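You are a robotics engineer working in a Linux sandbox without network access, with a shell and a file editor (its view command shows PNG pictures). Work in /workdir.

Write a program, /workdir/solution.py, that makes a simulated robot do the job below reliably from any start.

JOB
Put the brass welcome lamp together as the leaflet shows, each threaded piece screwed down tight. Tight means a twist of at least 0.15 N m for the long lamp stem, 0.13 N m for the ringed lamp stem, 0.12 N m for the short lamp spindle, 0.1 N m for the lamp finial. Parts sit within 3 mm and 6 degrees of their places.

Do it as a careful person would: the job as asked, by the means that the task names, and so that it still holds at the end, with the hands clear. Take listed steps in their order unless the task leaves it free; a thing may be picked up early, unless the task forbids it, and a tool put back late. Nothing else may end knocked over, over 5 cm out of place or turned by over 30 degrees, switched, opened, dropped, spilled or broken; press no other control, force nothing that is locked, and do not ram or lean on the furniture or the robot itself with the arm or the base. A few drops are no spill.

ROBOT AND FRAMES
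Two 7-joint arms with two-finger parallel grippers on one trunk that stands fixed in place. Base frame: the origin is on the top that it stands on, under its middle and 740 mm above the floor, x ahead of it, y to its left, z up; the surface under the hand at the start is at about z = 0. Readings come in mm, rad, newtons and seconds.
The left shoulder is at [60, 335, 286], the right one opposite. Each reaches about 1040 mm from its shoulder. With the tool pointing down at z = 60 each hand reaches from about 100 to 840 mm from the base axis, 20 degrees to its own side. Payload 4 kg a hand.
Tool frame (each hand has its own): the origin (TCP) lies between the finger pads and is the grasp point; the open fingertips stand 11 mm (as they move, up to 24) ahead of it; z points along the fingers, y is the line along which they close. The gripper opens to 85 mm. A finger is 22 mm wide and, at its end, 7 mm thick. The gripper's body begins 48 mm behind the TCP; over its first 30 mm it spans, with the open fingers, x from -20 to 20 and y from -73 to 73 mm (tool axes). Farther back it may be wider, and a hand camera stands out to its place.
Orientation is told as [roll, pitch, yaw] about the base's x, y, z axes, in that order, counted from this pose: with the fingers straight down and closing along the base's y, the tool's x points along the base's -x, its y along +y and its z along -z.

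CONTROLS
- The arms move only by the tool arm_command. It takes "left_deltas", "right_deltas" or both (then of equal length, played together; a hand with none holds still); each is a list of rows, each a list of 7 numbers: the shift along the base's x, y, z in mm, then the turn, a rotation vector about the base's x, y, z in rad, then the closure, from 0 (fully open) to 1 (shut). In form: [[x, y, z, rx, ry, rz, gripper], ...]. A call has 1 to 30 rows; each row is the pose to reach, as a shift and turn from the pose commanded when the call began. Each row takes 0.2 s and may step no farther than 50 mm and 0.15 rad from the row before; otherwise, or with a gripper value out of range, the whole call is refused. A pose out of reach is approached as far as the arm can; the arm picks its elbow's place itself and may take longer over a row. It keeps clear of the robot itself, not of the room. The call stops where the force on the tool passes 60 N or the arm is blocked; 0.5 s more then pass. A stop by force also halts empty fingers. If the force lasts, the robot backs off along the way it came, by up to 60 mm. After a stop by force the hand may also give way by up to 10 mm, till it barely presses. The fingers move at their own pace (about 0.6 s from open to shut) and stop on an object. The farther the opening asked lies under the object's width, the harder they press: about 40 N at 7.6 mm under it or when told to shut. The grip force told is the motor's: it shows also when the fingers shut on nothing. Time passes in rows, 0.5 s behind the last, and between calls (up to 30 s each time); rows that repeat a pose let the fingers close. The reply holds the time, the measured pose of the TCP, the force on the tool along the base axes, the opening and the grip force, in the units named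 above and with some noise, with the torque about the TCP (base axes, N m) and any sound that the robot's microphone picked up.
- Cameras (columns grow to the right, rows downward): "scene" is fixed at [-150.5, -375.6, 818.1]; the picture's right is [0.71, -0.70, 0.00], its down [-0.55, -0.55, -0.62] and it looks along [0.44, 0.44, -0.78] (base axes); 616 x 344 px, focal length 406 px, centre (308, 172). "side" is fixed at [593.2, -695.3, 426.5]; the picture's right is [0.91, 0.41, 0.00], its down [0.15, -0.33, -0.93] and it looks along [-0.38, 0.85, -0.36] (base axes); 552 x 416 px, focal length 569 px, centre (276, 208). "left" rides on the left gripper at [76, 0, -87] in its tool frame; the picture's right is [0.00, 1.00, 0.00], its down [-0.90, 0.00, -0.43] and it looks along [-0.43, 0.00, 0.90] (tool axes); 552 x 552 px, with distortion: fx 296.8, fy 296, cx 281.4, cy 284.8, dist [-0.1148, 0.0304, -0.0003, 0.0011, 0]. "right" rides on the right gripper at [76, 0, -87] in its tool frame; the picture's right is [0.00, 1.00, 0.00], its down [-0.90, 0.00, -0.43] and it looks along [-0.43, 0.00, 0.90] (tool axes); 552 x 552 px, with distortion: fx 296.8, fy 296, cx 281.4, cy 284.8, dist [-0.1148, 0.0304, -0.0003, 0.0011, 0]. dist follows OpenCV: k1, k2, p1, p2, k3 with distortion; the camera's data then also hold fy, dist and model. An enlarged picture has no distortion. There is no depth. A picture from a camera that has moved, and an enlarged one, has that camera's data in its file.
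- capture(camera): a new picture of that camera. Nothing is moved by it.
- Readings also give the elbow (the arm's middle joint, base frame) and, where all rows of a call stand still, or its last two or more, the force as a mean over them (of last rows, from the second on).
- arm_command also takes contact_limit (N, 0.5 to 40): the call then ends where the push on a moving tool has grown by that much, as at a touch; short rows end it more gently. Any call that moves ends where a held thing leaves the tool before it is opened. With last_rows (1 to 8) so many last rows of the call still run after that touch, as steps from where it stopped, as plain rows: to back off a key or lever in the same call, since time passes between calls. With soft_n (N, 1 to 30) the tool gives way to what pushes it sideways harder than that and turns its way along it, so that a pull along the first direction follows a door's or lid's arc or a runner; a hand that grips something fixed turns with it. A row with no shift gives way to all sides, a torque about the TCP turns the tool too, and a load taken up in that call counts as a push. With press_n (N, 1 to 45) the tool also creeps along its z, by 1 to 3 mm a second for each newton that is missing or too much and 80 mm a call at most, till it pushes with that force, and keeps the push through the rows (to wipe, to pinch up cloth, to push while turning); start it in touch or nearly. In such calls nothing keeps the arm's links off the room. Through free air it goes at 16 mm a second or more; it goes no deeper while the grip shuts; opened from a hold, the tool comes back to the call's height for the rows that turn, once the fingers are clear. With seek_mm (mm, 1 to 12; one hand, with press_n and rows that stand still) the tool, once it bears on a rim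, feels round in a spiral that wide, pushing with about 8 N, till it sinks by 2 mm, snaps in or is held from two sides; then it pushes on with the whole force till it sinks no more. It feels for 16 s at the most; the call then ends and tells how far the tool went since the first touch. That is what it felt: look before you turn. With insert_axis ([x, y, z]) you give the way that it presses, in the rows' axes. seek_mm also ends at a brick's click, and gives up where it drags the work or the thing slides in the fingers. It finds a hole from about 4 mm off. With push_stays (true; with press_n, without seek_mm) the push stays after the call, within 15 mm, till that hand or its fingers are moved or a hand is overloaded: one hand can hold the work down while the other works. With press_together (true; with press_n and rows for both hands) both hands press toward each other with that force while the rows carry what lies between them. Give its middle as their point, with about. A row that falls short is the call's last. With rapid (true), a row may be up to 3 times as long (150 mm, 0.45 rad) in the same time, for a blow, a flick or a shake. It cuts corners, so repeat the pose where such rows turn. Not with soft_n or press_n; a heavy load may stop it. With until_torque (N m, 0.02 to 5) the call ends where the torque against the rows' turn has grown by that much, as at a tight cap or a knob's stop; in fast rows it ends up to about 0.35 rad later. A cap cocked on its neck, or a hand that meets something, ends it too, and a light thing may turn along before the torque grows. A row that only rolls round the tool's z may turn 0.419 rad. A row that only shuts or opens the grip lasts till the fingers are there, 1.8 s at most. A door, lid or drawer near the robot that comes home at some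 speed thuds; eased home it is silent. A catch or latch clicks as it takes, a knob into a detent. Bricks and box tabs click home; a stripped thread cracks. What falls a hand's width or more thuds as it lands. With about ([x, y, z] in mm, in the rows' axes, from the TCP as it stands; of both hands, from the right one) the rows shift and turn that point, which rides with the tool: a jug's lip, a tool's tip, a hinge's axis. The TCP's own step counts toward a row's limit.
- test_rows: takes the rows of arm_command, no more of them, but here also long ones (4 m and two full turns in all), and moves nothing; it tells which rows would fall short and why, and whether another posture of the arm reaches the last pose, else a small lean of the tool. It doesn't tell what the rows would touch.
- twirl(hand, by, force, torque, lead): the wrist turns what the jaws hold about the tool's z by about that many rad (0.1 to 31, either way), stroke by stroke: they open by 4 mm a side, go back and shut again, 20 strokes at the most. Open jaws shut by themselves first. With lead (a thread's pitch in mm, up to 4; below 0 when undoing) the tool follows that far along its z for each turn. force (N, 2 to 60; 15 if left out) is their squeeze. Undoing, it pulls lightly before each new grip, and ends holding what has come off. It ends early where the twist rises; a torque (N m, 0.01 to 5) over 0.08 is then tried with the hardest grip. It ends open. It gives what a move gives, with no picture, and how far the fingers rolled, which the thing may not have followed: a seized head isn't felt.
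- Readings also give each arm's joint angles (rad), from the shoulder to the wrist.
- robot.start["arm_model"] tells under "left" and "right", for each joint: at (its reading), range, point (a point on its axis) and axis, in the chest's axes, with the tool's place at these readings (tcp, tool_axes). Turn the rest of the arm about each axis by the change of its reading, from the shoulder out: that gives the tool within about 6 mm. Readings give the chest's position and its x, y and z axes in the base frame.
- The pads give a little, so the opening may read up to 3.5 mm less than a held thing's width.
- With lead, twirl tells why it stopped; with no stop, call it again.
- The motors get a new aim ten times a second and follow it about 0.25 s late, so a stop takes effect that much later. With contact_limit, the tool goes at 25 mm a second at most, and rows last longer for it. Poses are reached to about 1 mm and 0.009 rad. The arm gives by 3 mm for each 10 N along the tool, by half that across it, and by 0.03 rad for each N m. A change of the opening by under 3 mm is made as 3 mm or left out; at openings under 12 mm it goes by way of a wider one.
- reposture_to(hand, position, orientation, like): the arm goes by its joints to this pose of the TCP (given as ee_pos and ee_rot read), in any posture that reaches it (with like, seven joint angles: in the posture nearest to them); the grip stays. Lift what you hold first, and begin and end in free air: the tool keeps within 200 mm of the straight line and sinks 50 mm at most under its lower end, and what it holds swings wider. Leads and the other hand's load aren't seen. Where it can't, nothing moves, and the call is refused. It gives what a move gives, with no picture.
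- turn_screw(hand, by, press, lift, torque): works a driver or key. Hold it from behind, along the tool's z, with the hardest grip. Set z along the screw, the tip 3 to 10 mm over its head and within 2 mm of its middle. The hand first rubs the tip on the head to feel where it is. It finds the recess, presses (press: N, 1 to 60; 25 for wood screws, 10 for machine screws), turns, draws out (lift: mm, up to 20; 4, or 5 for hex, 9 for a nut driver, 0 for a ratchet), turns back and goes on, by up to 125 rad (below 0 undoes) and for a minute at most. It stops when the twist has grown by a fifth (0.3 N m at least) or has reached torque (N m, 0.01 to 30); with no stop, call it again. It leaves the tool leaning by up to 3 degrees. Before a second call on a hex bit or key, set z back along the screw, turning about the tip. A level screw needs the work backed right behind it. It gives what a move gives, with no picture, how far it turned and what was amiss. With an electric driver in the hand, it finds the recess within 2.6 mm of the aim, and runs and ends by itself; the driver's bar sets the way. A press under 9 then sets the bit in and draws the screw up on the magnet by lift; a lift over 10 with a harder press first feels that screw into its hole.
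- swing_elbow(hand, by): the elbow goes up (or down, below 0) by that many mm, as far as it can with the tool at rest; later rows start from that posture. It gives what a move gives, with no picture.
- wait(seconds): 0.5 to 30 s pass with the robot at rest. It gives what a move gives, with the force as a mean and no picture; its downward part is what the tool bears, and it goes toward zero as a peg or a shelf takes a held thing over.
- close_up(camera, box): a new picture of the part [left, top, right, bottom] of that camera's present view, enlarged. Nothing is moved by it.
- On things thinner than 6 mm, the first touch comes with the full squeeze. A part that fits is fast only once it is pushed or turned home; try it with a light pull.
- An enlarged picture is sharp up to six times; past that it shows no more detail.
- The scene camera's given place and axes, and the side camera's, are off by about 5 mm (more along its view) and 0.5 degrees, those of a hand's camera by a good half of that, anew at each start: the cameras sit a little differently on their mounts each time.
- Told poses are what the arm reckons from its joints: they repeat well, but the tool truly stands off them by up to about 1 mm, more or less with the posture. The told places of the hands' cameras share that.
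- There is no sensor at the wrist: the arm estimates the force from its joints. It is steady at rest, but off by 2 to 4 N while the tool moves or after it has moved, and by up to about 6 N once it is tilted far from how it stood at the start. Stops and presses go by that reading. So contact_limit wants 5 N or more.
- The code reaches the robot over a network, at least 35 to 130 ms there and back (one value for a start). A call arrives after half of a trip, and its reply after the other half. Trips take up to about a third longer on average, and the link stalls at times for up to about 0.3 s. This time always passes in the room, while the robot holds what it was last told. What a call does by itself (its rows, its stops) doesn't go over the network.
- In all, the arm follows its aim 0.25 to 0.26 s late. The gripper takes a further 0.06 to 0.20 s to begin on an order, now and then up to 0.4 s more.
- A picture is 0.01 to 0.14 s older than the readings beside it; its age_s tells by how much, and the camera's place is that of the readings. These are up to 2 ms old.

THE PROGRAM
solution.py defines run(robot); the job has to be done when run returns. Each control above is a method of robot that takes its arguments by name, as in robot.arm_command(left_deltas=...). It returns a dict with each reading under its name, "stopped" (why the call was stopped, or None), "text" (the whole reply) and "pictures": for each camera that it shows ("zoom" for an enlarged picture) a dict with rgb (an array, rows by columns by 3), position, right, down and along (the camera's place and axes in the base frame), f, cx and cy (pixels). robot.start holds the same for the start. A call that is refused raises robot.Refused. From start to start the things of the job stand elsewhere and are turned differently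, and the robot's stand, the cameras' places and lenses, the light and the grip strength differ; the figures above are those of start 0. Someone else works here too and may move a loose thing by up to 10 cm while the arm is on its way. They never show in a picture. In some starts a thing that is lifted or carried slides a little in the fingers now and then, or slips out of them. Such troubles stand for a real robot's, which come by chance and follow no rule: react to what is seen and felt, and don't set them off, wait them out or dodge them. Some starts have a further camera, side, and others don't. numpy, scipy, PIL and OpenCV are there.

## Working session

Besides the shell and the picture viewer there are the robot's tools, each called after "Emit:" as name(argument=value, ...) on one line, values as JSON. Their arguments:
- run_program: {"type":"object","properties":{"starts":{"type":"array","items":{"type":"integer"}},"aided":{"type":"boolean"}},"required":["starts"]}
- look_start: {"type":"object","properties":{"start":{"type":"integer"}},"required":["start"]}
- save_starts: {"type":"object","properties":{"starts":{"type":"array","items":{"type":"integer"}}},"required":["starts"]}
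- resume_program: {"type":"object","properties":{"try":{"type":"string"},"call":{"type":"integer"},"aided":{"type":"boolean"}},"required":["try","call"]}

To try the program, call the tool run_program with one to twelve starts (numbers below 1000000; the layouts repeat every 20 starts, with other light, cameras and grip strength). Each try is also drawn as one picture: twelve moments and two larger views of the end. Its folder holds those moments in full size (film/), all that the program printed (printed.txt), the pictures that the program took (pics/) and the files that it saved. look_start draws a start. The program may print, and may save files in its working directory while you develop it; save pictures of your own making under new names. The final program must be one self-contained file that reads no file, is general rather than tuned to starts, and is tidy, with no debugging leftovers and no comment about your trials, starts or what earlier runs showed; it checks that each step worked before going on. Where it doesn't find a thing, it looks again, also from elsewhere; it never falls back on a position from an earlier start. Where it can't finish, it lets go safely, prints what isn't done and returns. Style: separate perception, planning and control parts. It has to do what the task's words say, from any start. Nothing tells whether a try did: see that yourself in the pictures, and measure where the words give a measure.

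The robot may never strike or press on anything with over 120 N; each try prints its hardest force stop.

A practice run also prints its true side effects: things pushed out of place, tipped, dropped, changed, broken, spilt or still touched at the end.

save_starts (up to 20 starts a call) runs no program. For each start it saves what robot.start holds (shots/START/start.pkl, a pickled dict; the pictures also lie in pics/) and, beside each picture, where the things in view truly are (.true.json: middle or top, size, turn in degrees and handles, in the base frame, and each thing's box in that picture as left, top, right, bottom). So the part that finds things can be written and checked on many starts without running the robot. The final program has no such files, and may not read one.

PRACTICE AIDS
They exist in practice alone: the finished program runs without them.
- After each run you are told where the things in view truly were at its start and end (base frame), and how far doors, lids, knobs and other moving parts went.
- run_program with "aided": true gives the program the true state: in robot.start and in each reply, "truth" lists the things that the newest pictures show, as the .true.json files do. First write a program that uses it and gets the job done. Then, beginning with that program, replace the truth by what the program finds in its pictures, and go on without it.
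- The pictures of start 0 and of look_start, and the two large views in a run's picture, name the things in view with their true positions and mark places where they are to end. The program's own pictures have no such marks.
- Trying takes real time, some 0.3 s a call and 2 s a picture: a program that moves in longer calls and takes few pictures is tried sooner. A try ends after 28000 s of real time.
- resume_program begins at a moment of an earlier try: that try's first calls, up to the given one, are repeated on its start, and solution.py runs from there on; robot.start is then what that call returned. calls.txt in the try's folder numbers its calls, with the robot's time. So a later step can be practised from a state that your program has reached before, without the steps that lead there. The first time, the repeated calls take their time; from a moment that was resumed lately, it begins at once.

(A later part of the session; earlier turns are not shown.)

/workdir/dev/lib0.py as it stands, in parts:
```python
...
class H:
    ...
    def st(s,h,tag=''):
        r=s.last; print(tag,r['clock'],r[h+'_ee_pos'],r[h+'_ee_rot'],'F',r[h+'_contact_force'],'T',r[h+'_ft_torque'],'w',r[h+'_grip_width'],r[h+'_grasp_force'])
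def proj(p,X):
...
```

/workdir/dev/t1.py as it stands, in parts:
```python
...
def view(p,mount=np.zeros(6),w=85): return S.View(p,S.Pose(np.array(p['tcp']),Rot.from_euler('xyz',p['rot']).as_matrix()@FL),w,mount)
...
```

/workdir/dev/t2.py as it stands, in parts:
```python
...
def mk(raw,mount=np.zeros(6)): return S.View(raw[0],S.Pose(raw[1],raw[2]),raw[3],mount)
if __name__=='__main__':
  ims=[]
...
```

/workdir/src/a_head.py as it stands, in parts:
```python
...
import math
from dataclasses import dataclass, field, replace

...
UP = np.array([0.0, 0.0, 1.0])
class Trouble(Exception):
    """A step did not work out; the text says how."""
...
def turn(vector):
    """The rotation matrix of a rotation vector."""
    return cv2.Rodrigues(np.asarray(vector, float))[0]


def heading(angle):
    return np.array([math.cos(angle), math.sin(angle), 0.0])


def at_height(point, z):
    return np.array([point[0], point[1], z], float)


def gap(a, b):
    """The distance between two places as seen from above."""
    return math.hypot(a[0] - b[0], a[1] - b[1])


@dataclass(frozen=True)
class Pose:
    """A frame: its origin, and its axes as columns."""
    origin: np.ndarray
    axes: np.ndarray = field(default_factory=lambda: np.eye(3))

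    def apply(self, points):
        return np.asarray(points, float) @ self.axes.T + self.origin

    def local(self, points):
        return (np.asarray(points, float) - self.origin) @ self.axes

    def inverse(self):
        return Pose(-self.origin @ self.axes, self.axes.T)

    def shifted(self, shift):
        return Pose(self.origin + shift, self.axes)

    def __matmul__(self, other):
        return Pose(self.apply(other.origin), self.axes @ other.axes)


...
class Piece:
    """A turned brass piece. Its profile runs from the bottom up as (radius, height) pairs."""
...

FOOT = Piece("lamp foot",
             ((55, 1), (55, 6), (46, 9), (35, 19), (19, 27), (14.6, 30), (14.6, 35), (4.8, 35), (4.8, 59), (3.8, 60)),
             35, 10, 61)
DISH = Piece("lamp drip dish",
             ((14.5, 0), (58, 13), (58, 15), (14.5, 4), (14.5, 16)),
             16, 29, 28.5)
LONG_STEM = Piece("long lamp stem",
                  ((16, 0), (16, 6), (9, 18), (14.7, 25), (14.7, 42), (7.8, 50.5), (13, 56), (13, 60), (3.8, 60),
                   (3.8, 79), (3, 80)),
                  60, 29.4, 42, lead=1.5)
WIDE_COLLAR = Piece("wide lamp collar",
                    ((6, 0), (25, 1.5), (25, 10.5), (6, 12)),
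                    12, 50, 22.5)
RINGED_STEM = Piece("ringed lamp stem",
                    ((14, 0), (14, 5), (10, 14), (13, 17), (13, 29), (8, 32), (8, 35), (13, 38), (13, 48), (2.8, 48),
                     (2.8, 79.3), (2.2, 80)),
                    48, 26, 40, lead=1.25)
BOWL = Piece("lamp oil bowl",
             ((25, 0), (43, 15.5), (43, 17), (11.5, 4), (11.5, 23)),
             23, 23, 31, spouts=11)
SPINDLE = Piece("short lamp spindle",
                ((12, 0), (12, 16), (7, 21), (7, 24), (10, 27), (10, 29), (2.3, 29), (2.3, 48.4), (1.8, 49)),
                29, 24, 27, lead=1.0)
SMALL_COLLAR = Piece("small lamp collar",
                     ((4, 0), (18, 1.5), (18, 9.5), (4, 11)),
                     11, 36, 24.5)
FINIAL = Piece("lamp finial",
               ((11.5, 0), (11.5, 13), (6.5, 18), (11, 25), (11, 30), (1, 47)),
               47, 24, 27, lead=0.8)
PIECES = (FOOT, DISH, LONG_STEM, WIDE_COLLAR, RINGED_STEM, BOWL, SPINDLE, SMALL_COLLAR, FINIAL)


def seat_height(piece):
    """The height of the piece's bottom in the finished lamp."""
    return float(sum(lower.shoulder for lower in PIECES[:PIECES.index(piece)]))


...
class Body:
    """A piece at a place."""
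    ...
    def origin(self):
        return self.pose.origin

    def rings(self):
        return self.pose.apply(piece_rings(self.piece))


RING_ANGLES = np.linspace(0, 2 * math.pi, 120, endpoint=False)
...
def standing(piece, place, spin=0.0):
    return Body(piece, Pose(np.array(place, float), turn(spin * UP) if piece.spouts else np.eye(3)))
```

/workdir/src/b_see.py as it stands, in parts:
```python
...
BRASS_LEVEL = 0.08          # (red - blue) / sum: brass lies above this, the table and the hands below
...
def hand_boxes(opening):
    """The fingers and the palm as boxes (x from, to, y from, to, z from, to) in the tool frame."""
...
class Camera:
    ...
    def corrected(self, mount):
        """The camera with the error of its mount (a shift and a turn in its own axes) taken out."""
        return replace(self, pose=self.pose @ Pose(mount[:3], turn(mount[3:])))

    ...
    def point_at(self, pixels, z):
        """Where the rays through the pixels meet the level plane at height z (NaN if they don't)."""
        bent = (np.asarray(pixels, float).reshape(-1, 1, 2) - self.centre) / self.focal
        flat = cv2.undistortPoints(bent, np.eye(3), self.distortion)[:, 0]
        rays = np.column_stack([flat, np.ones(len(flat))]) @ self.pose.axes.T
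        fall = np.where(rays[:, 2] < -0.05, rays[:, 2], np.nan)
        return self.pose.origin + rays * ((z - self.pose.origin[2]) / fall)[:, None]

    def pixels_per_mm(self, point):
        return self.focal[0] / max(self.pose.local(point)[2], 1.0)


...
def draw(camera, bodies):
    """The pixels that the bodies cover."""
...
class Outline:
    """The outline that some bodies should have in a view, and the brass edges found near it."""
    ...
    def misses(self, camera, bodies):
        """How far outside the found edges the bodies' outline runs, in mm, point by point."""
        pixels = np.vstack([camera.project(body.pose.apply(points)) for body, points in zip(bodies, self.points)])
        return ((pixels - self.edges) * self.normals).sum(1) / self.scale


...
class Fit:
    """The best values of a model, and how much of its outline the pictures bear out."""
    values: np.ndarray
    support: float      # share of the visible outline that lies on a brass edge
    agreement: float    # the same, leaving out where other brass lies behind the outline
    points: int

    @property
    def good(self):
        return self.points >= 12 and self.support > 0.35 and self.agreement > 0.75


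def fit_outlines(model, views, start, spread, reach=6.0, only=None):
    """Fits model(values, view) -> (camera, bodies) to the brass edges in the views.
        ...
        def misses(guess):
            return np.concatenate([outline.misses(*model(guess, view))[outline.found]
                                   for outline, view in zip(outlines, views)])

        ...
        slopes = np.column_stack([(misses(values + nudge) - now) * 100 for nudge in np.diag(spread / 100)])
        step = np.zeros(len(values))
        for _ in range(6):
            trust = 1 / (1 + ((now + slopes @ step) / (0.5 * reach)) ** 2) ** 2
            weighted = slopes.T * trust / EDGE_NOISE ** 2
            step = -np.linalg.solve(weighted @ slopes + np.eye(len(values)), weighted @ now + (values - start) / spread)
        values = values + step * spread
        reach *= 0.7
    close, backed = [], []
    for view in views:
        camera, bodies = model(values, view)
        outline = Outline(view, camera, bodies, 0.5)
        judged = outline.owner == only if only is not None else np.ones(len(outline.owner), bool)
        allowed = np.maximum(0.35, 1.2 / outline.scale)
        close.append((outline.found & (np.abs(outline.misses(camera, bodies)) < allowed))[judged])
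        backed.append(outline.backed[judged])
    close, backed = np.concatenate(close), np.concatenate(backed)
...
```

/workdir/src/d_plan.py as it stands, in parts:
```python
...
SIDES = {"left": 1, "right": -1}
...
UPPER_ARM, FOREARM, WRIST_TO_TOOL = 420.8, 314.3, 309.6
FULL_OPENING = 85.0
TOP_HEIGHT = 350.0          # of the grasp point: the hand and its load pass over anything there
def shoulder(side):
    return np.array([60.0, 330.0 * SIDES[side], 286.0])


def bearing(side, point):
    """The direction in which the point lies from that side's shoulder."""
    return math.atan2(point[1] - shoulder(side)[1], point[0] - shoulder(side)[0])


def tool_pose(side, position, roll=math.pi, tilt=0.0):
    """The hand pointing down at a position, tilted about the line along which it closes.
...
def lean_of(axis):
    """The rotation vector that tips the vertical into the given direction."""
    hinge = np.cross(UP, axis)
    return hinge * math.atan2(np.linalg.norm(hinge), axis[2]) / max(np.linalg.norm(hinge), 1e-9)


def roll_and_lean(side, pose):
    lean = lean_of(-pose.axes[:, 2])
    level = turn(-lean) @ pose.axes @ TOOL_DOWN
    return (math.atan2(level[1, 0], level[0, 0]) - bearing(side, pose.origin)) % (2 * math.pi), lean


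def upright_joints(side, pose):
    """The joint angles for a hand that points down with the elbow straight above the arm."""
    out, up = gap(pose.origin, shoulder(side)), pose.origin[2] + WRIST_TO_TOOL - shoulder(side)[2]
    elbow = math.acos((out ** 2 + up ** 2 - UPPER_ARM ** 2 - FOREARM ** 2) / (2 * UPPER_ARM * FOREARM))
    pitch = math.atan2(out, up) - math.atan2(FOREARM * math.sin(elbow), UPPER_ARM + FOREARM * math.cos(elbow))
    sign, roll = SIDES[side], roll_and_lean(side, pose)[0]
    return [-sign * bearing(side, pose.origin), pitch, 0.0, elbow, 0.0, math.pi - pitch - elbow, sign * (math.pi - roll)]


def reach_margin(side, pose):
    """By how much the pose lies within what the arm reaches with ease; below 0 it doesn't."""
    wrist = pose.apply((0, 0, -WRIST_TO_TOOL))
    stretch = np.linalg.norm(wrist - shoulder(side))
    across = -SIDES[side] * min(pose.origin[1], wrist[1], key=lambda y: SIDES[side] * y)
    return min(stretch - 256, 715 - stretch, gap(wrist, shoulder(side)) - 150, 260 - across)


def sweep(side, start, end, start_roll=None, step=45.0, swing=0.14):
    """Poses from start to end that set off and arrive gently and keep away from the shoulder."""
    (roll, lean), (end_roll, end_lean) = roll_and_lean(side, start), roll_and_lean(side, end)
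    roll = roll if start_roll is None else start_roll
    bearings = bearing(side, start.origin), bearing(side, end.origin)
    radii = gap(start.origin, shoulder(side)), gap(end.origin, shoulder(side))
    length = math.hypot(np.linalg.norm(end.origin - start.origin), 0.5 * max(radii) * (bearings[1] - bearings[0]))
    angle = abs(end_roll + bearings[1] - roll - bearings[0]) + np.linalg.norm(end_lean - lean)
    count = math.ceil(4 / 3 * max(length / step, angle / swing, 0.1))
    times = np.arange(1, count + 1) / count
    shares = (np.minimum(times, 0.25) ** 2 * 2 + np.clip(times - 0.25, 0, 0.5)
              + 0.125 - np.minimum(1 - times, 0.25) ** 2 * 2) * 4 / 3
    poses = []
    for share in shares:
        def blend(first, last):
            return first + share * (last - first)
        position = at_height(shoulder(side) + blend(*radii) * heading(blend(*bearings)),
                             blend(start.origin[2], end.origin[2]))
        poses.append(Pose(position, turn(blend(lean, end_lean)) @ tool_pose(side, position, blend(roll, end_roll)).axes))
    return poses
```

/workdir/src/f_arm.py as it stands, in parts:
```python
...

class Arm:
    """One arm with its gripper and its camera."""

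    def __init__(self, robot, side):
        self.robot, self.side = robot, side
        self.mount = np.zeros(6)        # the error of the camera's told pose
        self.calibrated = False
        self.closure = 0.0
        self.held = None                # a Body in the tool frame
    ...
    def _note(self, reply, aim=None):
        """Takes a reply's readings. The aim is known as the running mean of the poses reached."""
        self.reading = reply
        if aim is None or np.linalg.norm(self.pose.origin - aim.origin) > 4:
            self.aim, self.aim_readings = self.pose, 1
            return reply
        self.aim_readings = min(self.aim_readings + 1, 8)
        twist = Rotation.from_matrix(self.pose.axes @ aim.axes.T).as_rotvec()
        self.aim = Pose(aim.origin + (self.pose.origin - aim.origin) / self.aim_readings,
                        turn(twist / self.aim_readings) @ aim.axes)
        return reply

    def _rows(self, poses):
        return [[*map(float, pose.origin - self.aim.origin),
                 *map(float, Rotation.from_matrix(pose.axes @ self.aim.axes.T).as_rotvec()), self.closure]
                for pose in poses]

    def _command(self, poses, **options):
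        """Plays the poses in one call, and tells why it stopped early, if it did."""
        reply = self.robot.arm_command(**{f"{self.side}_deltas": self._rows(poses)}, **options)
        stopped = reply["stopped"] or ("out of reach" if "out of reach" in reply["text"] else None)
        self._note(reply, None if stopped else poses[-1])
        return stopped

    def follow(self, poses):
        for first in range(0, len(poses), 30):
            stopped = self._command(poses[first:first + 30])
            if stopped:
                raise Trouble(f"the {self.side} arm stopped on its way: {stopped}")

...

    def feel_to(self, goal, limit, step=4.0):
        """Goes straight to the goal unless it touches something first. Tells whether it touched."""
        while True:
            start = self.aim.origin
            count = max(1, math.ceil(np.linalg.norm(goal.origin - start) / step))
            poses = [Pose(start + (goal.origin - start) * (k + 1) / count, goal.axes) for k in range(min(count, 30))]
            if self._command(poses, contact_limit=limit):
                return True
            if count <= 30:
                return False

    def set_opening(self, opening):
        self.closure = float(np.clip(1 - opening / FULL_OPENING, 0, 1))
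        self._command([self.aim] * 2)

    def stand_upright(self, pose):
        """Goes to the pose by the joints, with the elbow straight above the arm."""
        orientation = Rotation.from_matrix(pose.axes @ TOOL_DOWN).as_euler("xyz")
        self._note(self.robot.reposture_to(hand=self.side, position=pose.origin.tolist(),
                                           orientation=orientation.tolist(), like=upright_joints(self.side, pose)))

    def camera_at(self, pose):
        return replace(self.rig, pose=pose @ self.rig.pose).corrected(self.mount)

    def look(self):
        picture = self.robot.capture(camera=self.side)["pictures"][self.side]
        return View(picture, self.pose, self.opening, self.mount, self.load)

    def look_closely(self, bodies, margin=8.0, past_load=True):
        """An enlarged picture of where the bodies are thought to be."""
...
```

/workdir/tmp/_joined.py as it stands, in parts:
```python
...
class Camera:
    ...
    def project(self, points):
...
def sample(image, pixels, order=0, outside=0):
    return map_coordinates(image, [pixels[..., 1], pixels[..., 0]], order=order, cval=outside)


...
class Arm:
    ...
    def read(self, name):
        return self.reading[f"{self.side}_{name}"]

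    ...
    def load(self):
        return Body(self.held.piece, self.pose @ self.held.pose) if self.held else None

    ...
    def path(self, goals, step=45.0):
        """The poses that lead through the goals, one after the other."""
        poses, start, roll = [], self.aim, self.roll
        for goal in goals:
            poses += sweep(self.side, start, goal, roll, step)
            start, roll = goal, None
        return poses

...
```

```bash
cd /workdir && python3 - <<'EOF'
s=open('src/a_head.py').read()
i=s.index('FOOT = Piece'); j=s.index('PIECES = (')
s=s[:i]+'''FOOT = Piece("lamp foot",
             ((54.4, 0.8), (55, 5.9), (46, 9), (35, 19), (19, 27), (14.6, 30), (14.6, 35), (4.9, 35), (4.9, 59),
              (3.8, 60)),
             35, 10, 61)
DISH = Piece("lamp drip dish",
             ((14.5, 0), (57.8, 9), (58.1, 11.6), (14.5, 4), (14.5, 16)),
             16, 29, 28.5)
LONG_STEM = Piece("long lamp stem",
                  ((15.8, 0), (15.9, 6), (8.3, 17.6), (14.5, 25.2), (14.8, 42.3), (7.8, 50.5), (12.8, 55.4),
                   (12.9, 59.6), (4, 60), (3.9, 79), (3, 80)),
                  60, 29.4, 42, lead=1.5)
WIDE_COLLAR = Piece("wide lamp collar",
                    ((6, 0), (24.8, 1.4), (25.1, 10.8), (6, 12)),
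                    12, 50, 22.5)
RINGED_STEM = Piece("ringed lamp stem",
                    ((13.7, 0), (13.9, 4.9), (9.7, 13.9), (12.6, 16.9), (12.9, 29.2), (8, 32), (8, 35), (12.6, 38),
                     (12.9, 47.9), (3, 48), (3, 79), (2.2, 80)),
                    48, 26, 40, lead=1.25)
BOWL = Piece("lamp oil bowl",
             ((25, 0), (43.3, 15.3), (43.3, 16.2), (11.5, 4), (11.5, 23)),
             23, 23, 31, spouts=11)
SPINDLE = Piece("short lamp spindle",
                ((11.8, 0), (11.8, 16.1), (7, 21), (7, 24), (9.7, 27), (10.1, 29), (2.5, 29), (2.5, 48), (1.8, 49)),
                29, 24, 27, lead=1.0)
SMALL_COLLAR = Piece("small lamp collar",
                     ((4, 0), (17.8, 1.5), (18.1, 9.8), (4, 11)),
                     11, 36, 24.5)
FINIAL = Piece("lamp finial",
               ((10.8, 0), (10.9, 14), (6.6, 18), (11.4, 25.1), (10.9, 31.8), (1, 47)),
               47, 23.5, 27, lead=0.8)
'''+s[j:]
s+='''

@dataclass(frozen=True)
class Thing:
    """What stands on the table as one: a loose piece, or the lamp as far as it is built."""
    pieces: tuple           # from the bottom up
    place: np.ndarray
    spin: float = 0.0

    @property
    def bodies(self):
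        seats = np.cumsum([0] + [piece.shoulder for piece in self.pieces[:-1]])
        return [standing(piece, self.place + seat * UP, self.spin) for piece, seat in zip(self.pieces, seats)]

    @property
    def height(self):
        return max(body.origin[2] + body.piece.height for body in self.bodies) - self.place[2]

    def at(self, place, spin=None):
        return Thing(self.pieces, np.array(place, float), self.spin if spin is None else spin)
'''
open('src/a_head.py','w').write(s)
EOF
cat > dev/t3.py <<'EOF'
import sys; sys.path.insert(0,'dev')
from t2 import *
def chroma(v):
    a=cv2.GaussianBlur(v.rgb,(0,0),1.0); s=a.sum(2)+6
    return np.dstack([(a[...,0]-a[...,2])/s,(a[...,1]-(a[...,0]+a[...,2])/2)/s])
V=[]
for s in (19,7):
    data,T=pickle.load(open(f'runs/012_start{s}/data.pkl','rb')); V+=[mk(r) for h,t,r in data if t=='wide'][::2]
for s in (2,13,16):
    pics,T=pickle.load(open(f'runs/011_start{s}/data.pkl','rb')); V+=[view(p) for p in pics if p['tag']=='wide'][:3]
ims=[]
for v in V:
    c=chroma(v); g=np.stack(np.meshgrid(np.arange(150,400,10),np.arange(-300,300,10),[0]),-1).reshape(-1,3); px=v.camera.project(g); ok=S.sample(v.hidden,px,outside=1)==0
    smp=np.stack([S.sample(c[...,k],px[ok]) for k in (0,1)],1); m=np.median(smp,0); print(np.round(m,3),np.round(np.percentile(smp,[10,25,75],axis=0).T.ravel(),3))
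    d=(c-m); im=np.dstack([np.clip(128+d[...,0]*1500,0,255),np.clip(128+d[...,1]*2500,0,255),np.clip(128+d[...,1]*2500,0,255)]).astype(np.uint8)
    ims.append(cv2.resize(im,(300,300),interpolation=cv2.INTER_AREA))
cv2.imwrite('tmp/m1.png',np.vstack([np.hstack(ims[i:i+5]) for i in (0,5,10)]))
EOF
python3 dev/t3.py
```

```text
[-0.1    0.058] [-0.105 -0.102 -0.096  0.054  0.056  0.061]
[-0.099  0.056] [-0.104 -0.102 -0.095  0.049  0.052  0.059]
[-0.07   0.061] [-0.077 -0.074 -0.064  0.057  0.059  0.064]
[-0.077  0.054] [-0.082 -0.08  -0.072  0.049  0.051  0.057]
[-0.076  0.051] [-0.081 -0.078 -0.069  0.045  0.047  0.055]
[-0.087  0.057] [-0.095 -0.092  0.083  0.054  0.055  0.067]
[-0.094  0.05 ] [-0.1   -0.096 -0.044  0.045  0.047  0.055]
[-0.095  0.051] [-0.1   -0.098 -0.091  0.047  0.049  0.055]
[-0.091  0.054] [-0.098 -0.095  0.033  0.05   0.052  0.063]
[-0.084  0.051] [-0.091 -0.088 -0.041  0.017  0.048  0.055]
[-0.084  0.047] [-0.089 -0.086 -0.044  0.014  0.044  0.052]
[-0.109  0.054] [-0.115 -0.112 -0.071  0.049  0.052  0.058]
[-0.081  0.053] [-0.088 -0.085 -0.077  0.046  0.049  0.057]
[-0.083  0.056] [-0.09  -0.086 -0.079  0.049  0.052  0.059]
[-0.092  0.054] [-0.1   -0.097 -0.088  0.049  0.051  0.057]
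```

View /workdir/tmp/m1.png

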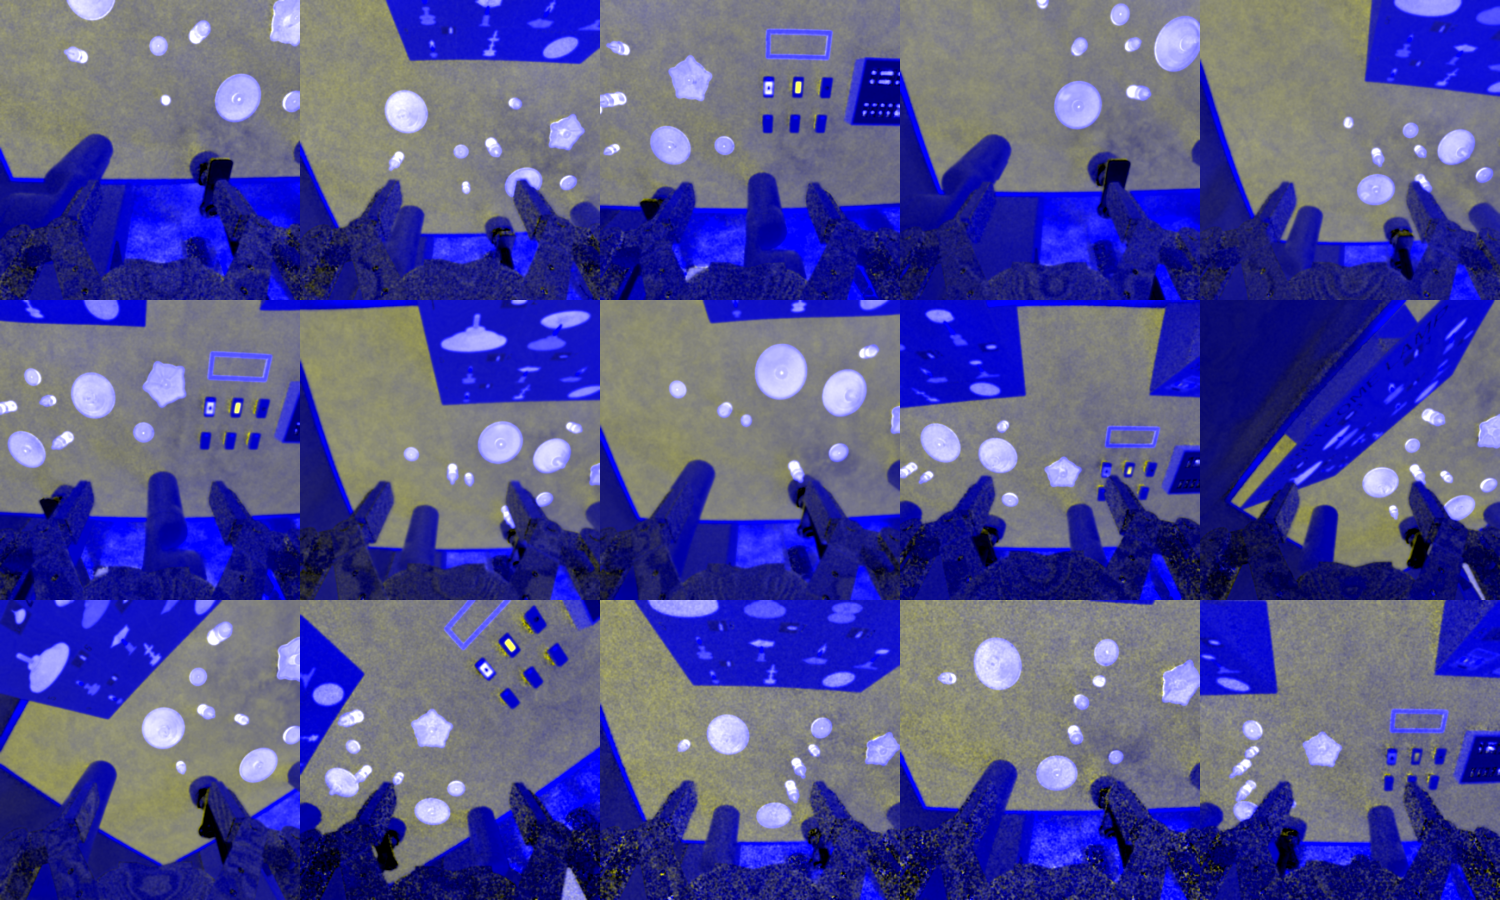

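```bash
cd /workdir && cat > src/c_scene.py <<'EOF'


# The table is mapped in square cells, each with the height from which the air above it is free.
CELL = 4.0
MAP_CORNER = np.array([-100.0, -700.0])
CELLS = np.stack(np.meshgrid(np.arange(230), np.arange(350), indexing="ij"), -1) * CELL + MAP_CORNER
UNSEEN_HEIGHT = 280.0


def grown(mask, pixels):
    return cv2.dilate(mask.astype(np.uint8), cv2.getStructuringElement(cv2.MORPH_ELLIPSE, (2 * pixels + 1,) * 2)) > 0


def table_pixels(view):
    """The pixels that have the colour which prevails on the table in front of the robot."""
    red, green, blue = cv2.split(cv2.GaussianBlur(view.rgb, (0, 0), 1.0))
    tints = [tint / (red + green + blue + 6) for tint in (red - blue, green - (red + blue) / 2)]
    middle = CELLS[55:130:2, 60:290:2].reshape(-1, 2)
    pixels = view.camera.project(np.column_stack([middle, np.zeros(len(middle))]))
    pixels = pixels[sample(view.hidden, pixels, outside=1) == 0]
    if len(pixels) < 50:
        return np.zeros(red.shape, bool)
    alike = [np.abs(tint - np.median(sample(tint, pixels))) < slack for tint, slack in zip(tints, (0.04, 0.024))]
    return (cv2.medianBlur((alike[0] & alike[1]).astype(np.uint8), 5) > 0) & (view.hidden == 0)


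def free_heights(view, things):
    """For each cell, the lowest height through which the view shows the table or a known thing."""
    known = draw(view.camera, [body for thing in things for body in thing.bodies])
    free = (table_pixels(view) | (grown(known, 5) & (view.hidden == 0))).astype(np.uint8)
    heights = np.full(CELLS.shape[:2], UNSEEN_HEIGHT)
    for z in np.arange(UNSEEN_HEIGHT - 20, -1, -20):
        points = np.dstack([CELLS, np.full(CELLS.shape[:2], z)])
        local = view.camera.pose.local(points)
        in_front = np.abs(local[..., :2]).max(-1) < 1.3 * local[..., 2]
        heights[in_front & (sample(free, view.camera.project(points)) > 0)] = z
    return heights


def brass_patches(view, known):
    """The patches of brass on the table that the known things don't account for."""
    explained = grown(draw(view.camera, [body for thing in known for body in thing.bodies]), 4)
    brass = (view.brassiness > BRASS_LEVEL + 0.03) & (view.hidden == 0) & ~explained
    table = table_pixels(view)
    count, labels, stats, centres = cv2.connectedComponentsWithStats(brass.astype(np.uint8))
    for label in range(1, count):
        place = view.camera.point_at(centres[label], 10)[0]
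        if np.isnan(place).any() or stats[label, cv2.CC_STAT_AREA] < 250 * view.camera.pixels_per_mm(place) ** 2:
            continue
        patch = labels == label
        if table[grown(patch, 6) & ~grown(patch, 3)].mean() > 0.4:
            yield patch


def centroid(mask):
    moments = cv2.moments(mask.astype(np.uint8), binaryImage=True)
    return np.array([moments["m10"], moments["m01"]]) / max(moments["m00"], 1)


def lay_over(view, patch, thing):
    """The thing moved to where it covers the patch, and how well it then overlaps with it."""
    level = thing.height / 4
    target = view.camera.point_at(centroid(patch), level)[0]
    thing = thing.at(at_height(target, 0))
    for _ in range(3):
        drawn = (draw(view.camera, thing.bodies) > 0) & (view.hidden == 0)
        overlap = (drawn & patch).sum() / (drawn | patch).sum()
        if not 0.4 < drawn.sum() / patch.sum() < 2.5:
            return thing, 0.0
        thing = thing.at(thing.place + target - view.camera.point_at(centroid(drawn), level)[0])
    return thing, overlap


def locate(view, thing, height_doubt, reach=8.0):
    """The thing where the view shows it, near where it was thought to be, and the fit."""
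    def model(values, _):
        return view.camera, thing.at(values[:3], values[3]).bodies

    best = None
    for spin in (0.0, 0.42, -0.42) if BOWL in thing.pieces else (0.0,):
        fit = fit_outlines(model, [view], [*thing.place, thing.spin + spin], [10, 10, height_doubt, 0.5], reach)
        if best is None or fit.support > best.support:
            best = fit
        if best.agreement > 0.95:
            break
    return thing.at(at_height(best.values, 0), best.values[3]), best


def find_mount_error(views, thing):
    """The error of a camera's told pose, from views of one thing from many sides; and the fit."""
    def model(values, view):
        return view.told.corrected(values[:6]), thing.at(at_height(values[6:], 0), values[8]).bodies

    start = [0] * 6 + [thing.place[0], thing.place[1], thing.spin]
    fit = fit_outlines(model, views, start, [3, 3, 4, 0.006, 0.006, 0.006, 10, 10, 0.3], 10.0)
    return fit.values[:6], fit


def find_hold(view, held, spread):
    """How the piece sits in the hand (a Body in the tool frame), and the fit."""
    def moved(values):
        return Body(held.piece, Pose(values[:3], turn(values[3:])) @ held.pose)

    def model(values, _):
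        return view.camera, [Body(held.piece, view.tool @ moved(values).pose)]

    fit = fit_outlines(model, [view], np.zeros(6), spread, 2 * max(spread[:3]))
    return moved(fit.values), fit


def find_seating(view, lamp):
    """How far the lamp's top piece stands above its seat, how far it leans, and the fit."""
    def model(values, _):
        *below, top = lamp.at(values[:3], values[3]).bodies
        pose = Pose(top.origin + values[4] * UP, turn((values[5], values[6], 0)) @ top.pose.axes)
        return view.camera, below + [Body(top.piece, pose)]

    fits = [fit_outlines(model, [view], [*lamp.place, lamp.spin + spin, 0, 0, 0], [4, 4, 0.3, 0.3, 4, 0.02, 0.02],
                         8.0, only=len(lamp.pieces) - 1)
            for spin in ((0.0, 0.42, -0.42) if BOWL in lamp.pieces else (0.0,))]
    fit = max(fits, key=lambda each: each.matched)
    return fit.values[4], math.hypot(*fit.values[5:]), fit
EOF
python3 - <<'EOF'
s=open('/workdir/src/b_see.py').read()
s=s.replace('''    points: int

    @property
    def good(self):
        return self.points >= 12 and''','''    points: int         # how many of its points do
    matched: int        # how many points of all the bodies do

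    @property
    def good(self):
        return self.points >= 12 and''')
i=s.index('    close, backed = [], []')
s=s[:i]+'''    close, backed, owner = [], [], []
    for view in views:
        camera, bodies = model(values, view)
        outline = Outline(view, camera, bodies, 0.7)
        close.append(outline.found & (np.abs(outline.misses(camera, bodies)) < np.maximum(0.5, 1.5 / outline.scale)))
        backed.append(outline.backed)
        owner.append(outline.owner)
    close, backed, owner = map(np.concatenate, (close, backed, owner))
    judged = np.ones(len(owner), bool) if only is None else owner == only
    points = int(close[judged].sum())
    return Fit(values, points / max(judged.sum(), 1), points / max((judged & ~backed).sum(), 1), points, int(close.sum()))
'''
open('/workdir/src/b_see.py','w').write(s)

s=open('/workdir/src/d_plan.py').read()
i=s.index('def sweep(')
s=s[:i]+'''def sweep(side, start, end, start_roll=None):
    """Close-set poses from start to end, on a curve round the shoulder, within the wrist's range."""
    (roll, lean), (end_roll, end_lean) = roll_and_lean(side, start), roll_and_lean(side, end)
    firsts, lasts = (np.array([gap(pose.origin, shoulder(side)), bearing(side, pose.origin), pose.origin[2], r, *tip])
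                     for pose, r, tip in ((start, roll if start_roll is None else start_roll, lean),
                                          (end, end_roll, end_lean)))
    count = 2 + int(gap(start.origin, end.origin) / 15 + abs(lasts[3] - firsts[3]) / 0.15)
    poses = []
    for radius, direction, z, roll, *lean in np.linspace(firsts, lasts, count):
        position = at_height(shoulder(side) + radius * heading(direction), z)
        poses.append(Pose(position, turn(lean) @ tool_pose(side, position, roll).axes))
    return poses


def turn_between(first, second):
    return Rotation.from_matrix(second.axes @ first.axes.T).as_rotvec()


def paced(poses, step):
    """The rows for a way through the poses that sets off and arrives gently."""
    pairs = list(zip(poses, poses[1:]))
    efforts = np.cumsum([0] + [max(np.linalg.norm(b.origin - a.origin) / step,
                                   np.linalg.norm(turn_between(a, b)) / 0.14, 1e-6) for a, b in pairs])
    if efforts[-1] < 1e-3:
        return []
    times = np.linspace(0, 1, math.ceil(4 / 3 * efforts[-1]) + 1)[1:]
    shares = (2 * np.minimum(times, 0.25) ** 2 + np.clip(times - 0.25, 0, 0.5)
              + 0.125 - 2 * np.minimum(1 - times, 0.25) ** 2) * 4 / 3
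    rows = []
    for index in np.interp(shares * efforts[-1], efforts, np.arange(len(poses))):
        whole = min(int(index), len(pairs) - 1)
        (a, b), part = pairs[whole], index - whole
        rows.append(Pose(a.origin + part * (b.origin - a.origin), turn(part * turn_between(a, b)) @ a.axes))
    return rows


def hand_points(opening, held=None):
    """Points in the tool frame all over the outside of the hand, the wrist and what it holds."""
    camera_parts = ((66, 97, -14, 14, -118, -80), (35, 78, -45, 45, -165, -138), (-55, -25, -18, 18, -120, -82))
    points = [(x, y, z) for x0, x1, y0, y1, z0, z1 in hand_boxes(opening) + camera_parts
              for x in np.linspace(x0, x1, 3) for y in np.linspace(y0, y1, int((y1 - y0) / 15) + 2) for z in (z0, z1)]
    points += [radius * heading(angle) + z * UP for angle in RING_ANGLES[::8]
               for radius, z in ((38, -78), (38, -145), (37, -200), (55, -250), (55, -310))]
    if held:
        points += list(held.rings()[:, ::6].reshape(-1, 3))
    return np.array(points, float)


class Room:
    """The free space over the table, with the given things standing in it."""

    LAYER = 10.0

    def __init__(self, heights, things):
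        heights = heights.astype(np.float32)
        columns = [(body.origin, radius + body.piece.spouts * (radius > 40), body.origin[2] + z)
                   for thing in things for body in thing.bodies for radius, z in body.piece.profile]
        columns += [(shoulder(side), 50, 345) for side in SIDES] + [((0, 0), 35, 1000)]
        for centre, radius, top in sorted(columns, key=lambda column: column[2]):
            disc = np.zeros(heights.shape, np.uint8)
            cell = np.round((np.array(centre[:2]) - MAP_CORNER) / CELL * 16).astype(int)
            cv2.circle(disc, (int(cell[1]), int(cell[0])), int(radius / CELL * 16), 1, -1, shift=4)
            heights = np.where(disc > 0, np.maximum(heights, top), heights)
        self.distances = np.stack([cv2.distanceTransform((heights <= z).astype(np.uint8), cv2.DIST_L2, 5)
                                   for z in np.arange(0, 360, self.LAYER)])

    def clearance(self, points):
        """How far the points (along the last axis but one) stay from all that reaches up to them."""
        layers = np.clip((points[..., 2] - 4) // self.LAYER, 0, len(self.distances) - 1).astype(int)
        cells = np.round((points[..., :2] - MAP_CORNER) / CELL).astype(int)
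        cells = np.clip(cells, 0, np.array(self.distances.shape[1:]) - 1)
        return self.distances[layers, cells[..., 0], cells[..., 1]].min(-1) * CELL - CELL / 2

    def route(self, side, start, goal, points, start_roll):
        """Three legs from start to goal: up, across like a string drawn over what is between, down."""
        poses = sweep(side, start, goal, start_roll)
        lifts = np.arange(0, TOP_HEIGHT + 1, 10.0)
        needed = []
        for pose in poses:
            tried = Pose(at_height(pose.origin, -18), pose.axes).apply(points) + lifts[:, None, None] * UP
            room = self.clearance(tried)
            clear = (room >= min(20, room[-1])) & (tried[..., 2].min(1) > 0)
            needed.append(max(lifts[np.argmax(clear)], pose.origin[2]))
        needed = maximum_filter(np.array(needed), 3, mode="nearest")
        taut = needed.copy()
        for first in range(len(poses)):
            for last in range(first + 2, len(poses)):
                chord = np.linspace(needed[first], needed[last], last - first + 1)
                taut[first:last + 1] = np.maximum(taut[first:last + 1], chord)
        across = [Pose(at_height(pose.origin, z), pose.axes) for pose, z in zip(poses, taut)]
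        return [start, across[0]], across, [across[-1], goal]


ROLLS = math.pi + np.arange(-10, 11) * 0.25
TILTS = (0.0, 0.17, -0.17, 0.3, -0.3, 0.45, -0.45)
FINGER_PLAY = 18.0          # how much wider than a piece the fingers open round it


@dataclass(frozen=True)
class Grasp:
    """A way to take a standing piece from above."""
    side: str
    piece: Piece
    roll: float
    tilt: float

    def pose(self, place):
        axes = tool_pose(self.side, place, self.roll, self.tilt).axes
        pad_middle = at_height(place, self.piece.grip_height - 12 + 11 * abs(math.sin(self.tilt)))
        return Pose(pad_middle - 12 * axes[:, 2], axes)

    def viewpoint(self, place):
        """Where the hand stops over the piece to look at it."""
        pose = self.pose(place)
        return pose.shifted(max(self.piece.height + 42 - pose.origin[2], 45) * UP)


def ranked_grasps(room, side, piece, place, tilts=(0.0,), least=4.0):
    """The grasps in reach that leave the hand that much room, the most comfortable first."""
    points = hand_points(piece.grip_width + FINGER_PLAY)
    ranked = []
    for tilt in tilts:
        for roll in ROLLS:
            grasp = Grasp(side, piece, roll, tilt)
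            pose = grasp.pose(place)
            if min(reach_margin(side, pose), reach_margin(side, grasp.viewpoint(place))) > 0:
                clearance = room.clearance(pose.apply(points))
                if clearance >= least:
                    ranked.append((min(clearance, 22) - 4 * abs(roll - math.pi) - 30 * abs(tilt), grasp))
    return [grasp for _, grasp in sorted(ranked, key=lambda entry: -entry[0])]


def building_room(room, side, place):
    """How much room the hand has to put the lamp together at the place; below 0 it can't."""
    points = hand_points(50)
    heights = (seat_height(DISH) + DISH.grip_height, seat_height(FINIAL) + FINIAL.grip_height + 45)
    reach = min(reach_margin(side, tool_pose(side, at_height(place, z))) for z in heights)
    turning = at_height(place, seat_height(LONG_STEM) + LONG_STEM.grip_height)
    return min(reach, min(room.clearance(tool_pose(side, turning, roll).apply(points)) for roll in ROLLS[::2]) - 5)


def places_near(point, within=450.0):
    """Places on the table in front of the robot, the nearest to the point first."""
    places = np.array([(x, y, 0.0) for x in np.arange(160, 561, 20) for y in np.arange(-420, 421, 20)])
    distances = np.linalg.norm(places - at_height(point, 0), axis=1)
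    return places[np.argsort(distances)][np.sort(distances) < within]


def viewpoints(room, side, thing, ahead, height, rolls, points):
    """Level poses at a height that have the thing that far along the tool's x, where there is room."""
    for roll in rolls:
        over = tool_pose(side, at_height(thing.place, height), roll)
        pose = over.shifted(-ahead * over.axes[:, 0])
        in_range = abs(roll_and_lean(side, pose)[0] - math.pi) < 2.6
        if in_range and reach_margin(side, pose) > 0 and room.clearance(pose.apply(points) - 8 * UP) > 10:
            yield pose


def carrying_pose(side, held, place, roll):
    """The tool's pose that puts the held piece upright with its bottom at the place."""
    level = tool_pose(side, place, roll).axes
    axes = turn(-lean_of(level @ held.pose.axes[:, 2])) @ level
    return Pose(np.array(place, float) - axes @ held.origin, axes)
'''
open('/workdir/src/d_plan.py','w').write(s)

s=open('/workdir/src/f_arm.py').read()
i=s.index('    def follow('); j=s.index('    def feel_to(')
s=s[:i]+'''    def _paced(self, legs):
        return [row for leg in legs for row in paced(leg, 30.0 if self.held else 45.0)] + [legs[-1][-1]]

    def follow(self, *legs):
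        """Runs through each leg's poses, slowing down between the legs."""
        rows = self._paced(legs)
        while rows:
            turned = np.cumsum([np.linalg.norm(turn_between(a, b)) for a, b in zip([self.aim] + rows, rows[:30])])
            count = int(np.searchsorted(turned, 3.0))
            stopped = self._command(rows[:count])
            if stopped:
                raise Trouble(f"the {self.side} arm stopped on its way: {stopped}")
            rows = rows[count:]

    def move(self, goal):
        self.follow([self.aim, goal])

    def can_follow(self, *legs):
        rows = self._paced(legs)
        chosen = rows[::-math.ceil(len(rows) / 28)][::-1]
        return "fall short" not in self.robot.test_rows(**{f"{self.side}_deltas": self._rows(chosen)})["text"]

    def settle(self, goal, slack=0.25):
        """Brings the tool to the goal's x and y more closely than a plain move does."""
        self.move(goal)
        for _ in range(4):
            error = at_height(self.pose.origin - goal.origin, 0)
            if np.linalg.norm(error) < slack:
                break
            self.move(self.aim.shifted(-0.6 * error))

'''+s[j:]
s=s.replace('''        twist = Rotation.from_matrix(self.pose.axes @ aim.axes.T).as_rotvec()
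''','').replace("turn(twist / self.aim_readings)","turn(turn_between(aim, self.pose) / self.aim_readings)")
s=s.replace('''        return [[*map(float, pose.origin - self.aim.origin),
                 *map(float, Rotation.from_matrix(pose.axes @ self.aim.axes.T).as_rotvec()), self.closure]
                for pose in poses]''','''        return [[*(pose.origin - self.aim.origin).tolist(), *turn_between(self.aim, pose).tolist(), self.closure]
                for pose in poses]''')
s=s.replace('''    def camera_at(''','''    def raise_elbow(self):
        """Brings the elbow back up when it has wandered far to one side."""
        if abs(self.read("joint angles")[2]) > 0.6:
            top = shoulder(self.side)[2] + UPPER_ARM * math.cos(upright_joints(self.side, self.aim)[1])
            rise = top - self.read("elbow")[2] - 4
            if rise > 5:
                self._note(self.robot.swing_elbow(hand=self.side, by=float(rise)))

    def twirl(self, angle, lead):
        """Screws what is between the fingers down. Tells how far they rolled and why they stopped."""
        reply = self._note(self.robot.twirl(hand=self.side, by=angle, force=15, torque=TIGHTENING_TORQUE, lead=lead))
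        self.held = None
        self.closure = float(np.clip(1 - self.opening / FULL_OPENING, 0, 1))
        return float(reply["fingers rolled"]), reply["stopped"]

    def camera_at(''')
s=s.replace('''class Arm:''','''TIGHTENING_TORQUE = 0.3     # N m


class Arm:''')
open('/workdir/src/f_arm.py','w').write(s)
EOF
cat > src/g_job.py <<'EOF'


# --------------------------------------------------------------------------------------------------
# Control: the job
# --------------------------------------------------------------------------------------------------

PARKING = (290.0, 400.0, 400.0)     # for the left hand; the right one's is its mirror image
SURVEY = ((180, 160), (430, 170), (300, 330))
FURTHER_SURVEY = ((300, 40), (200, -40), (450, -20), (480, 360), (230, 450), (300, 180), (520, 120))
ATTEMPTS = 6


def mirrored(side, point):
    return np.array([point[0], SIDES[side] * point[1], point[2]], float)


class Job:
    """What is known of the table, and the steps that put the lamp together."""

    def __init__(self, robot):
        self.robot = robot
        self.arms = {side: Arm(robot, side) for side in SIDES}
        self.active = None
        self.heights = np.full(CELLS.shape[:2], UNSEEN_HEIGHT)
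        self.things = {piece: Thing((piece,), np.zeros(3)) for piece in PIECES}     # by their lowest piece
        self.missing = set(PIECES)
        self.last_seen = {}
        self.finished = [FOOT]

    # ---- what stands where

    @property
    def lamp(self):
        return self.things[FOOT]

    def known(self, *without):
        return [thing for key, thing in self.things.items() if key not in self.missing and key not in without]

    def room(self, *without):
        return Room(self.heights, self.known(*without))

    def lose(self, key, why):
        self.missing.add(key)
        return Trouble(f"the {key.name} {why}")

    def found(self, thing):
        key = thing.pieces[0]
        self.things[key] = thing
        self.last_seen[key] = thing.place
        self.missing.discard(key)

    # ---- getting about

    def get_ready(self):
        for arm in self.arms.values():
            arm.move(arm.aim.shifted(max(380 - arm.aim.origin[2], 0) * UP))
        for side in sorted(SIDES, key=lambda side: -SIDES[side] * self.arms[side].aim.origin[1]):
            self.arms[side].stand_upright(tool_pose(side, mirrored(side, PARKING)))

    def route(self, arm, goal, room=None):
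        points = hand_points(arm.opening, arm.held)
        return (room or self.room()).route(arm.side, arm.aim, goal, points, arm.roll)

    def park(self):
        if self.active:
            self.active.follow(*self.route(self.active, tool_pose(self.active.side, mirrored(self.active.side, PARKING))))
            self.active.raise_elbow()
            self.active = None

    def use(self, side):
        """The arm of that side, with the other one out of its way."""
        if self.active is not self.arms[side]:
            self.park()
            self.active = self.arms[side]
        return self.active

    def travel(self, arm, goals):
        """Goes to the first of the goals that the arm can get to, and tells its index (or None)."""
        room = self.room()
        for index, goal in enumerate(goals):
            legs = self.route(arm, goal, room)
            if arm.can_follow(*legs):
                arm.follow(*legs)
                arm.raise_elbow()
                return index
        return None

    # ---- looking

    def look_around(self, arm):
        """Takes a wide picture, and a closer look at each patch of brass that is not yet known."""
        wide = arm.look()
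        for patch in brass_patches(wide, self.known()):
            guesses = sorted((lay_over(wide, patch, thing) for thing in self.things.values()), key=lambda g: -g[1])
            guesses = [thing for thing, overlap in guesses if overlap > max(0.55, guesses[0][1] - 0.2)]
            if not guesses:
                continue
            close = arm.look_closely([body for thing in guesses for body in thing.bodies])
            doubt = 1.0 if arm.calibrated else 4.0
            (thing, fit), *others = sorted((locate(close, thing, doubt) for thing in guesses), key=lambda f: -f[1].support)
            if fit.good and fit.support > 0.6 and all(other.support < fit.support - 0.15 for _, other in others):
                self.found(thing)
        return wide

    def search(self, wanted, whole_table=False):
        """Looks from above until the wanted things are found: where they last stood, then all over."""
        sides = sorted(SIDES, key=lambda side: self.arms[side] is not self.active)
        stations = []
        for place in (self.last_seen[key] for key in wanted if key in self.last_seen):
            for side in sides:
                toward = heading(bearing(side, place))
                stations += [(side, at_height(place - back * toward, 320)) for back in (30, -40)]
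        first = [(side, mirrored(side, (x, y, TOP_HEIGHT))) for side in sides for x, y in SURVEY]
        stations += first + [(side, mirrored(side, (x, y, TOP_HEIGHT))) for side in sides[::-1] for x, y in FURTHER_SURVEY]
        views = []
        for side, position in stations:
            if not self.missing & set(wanted) and (not whole_table or len(views) >= len(first)):
                break
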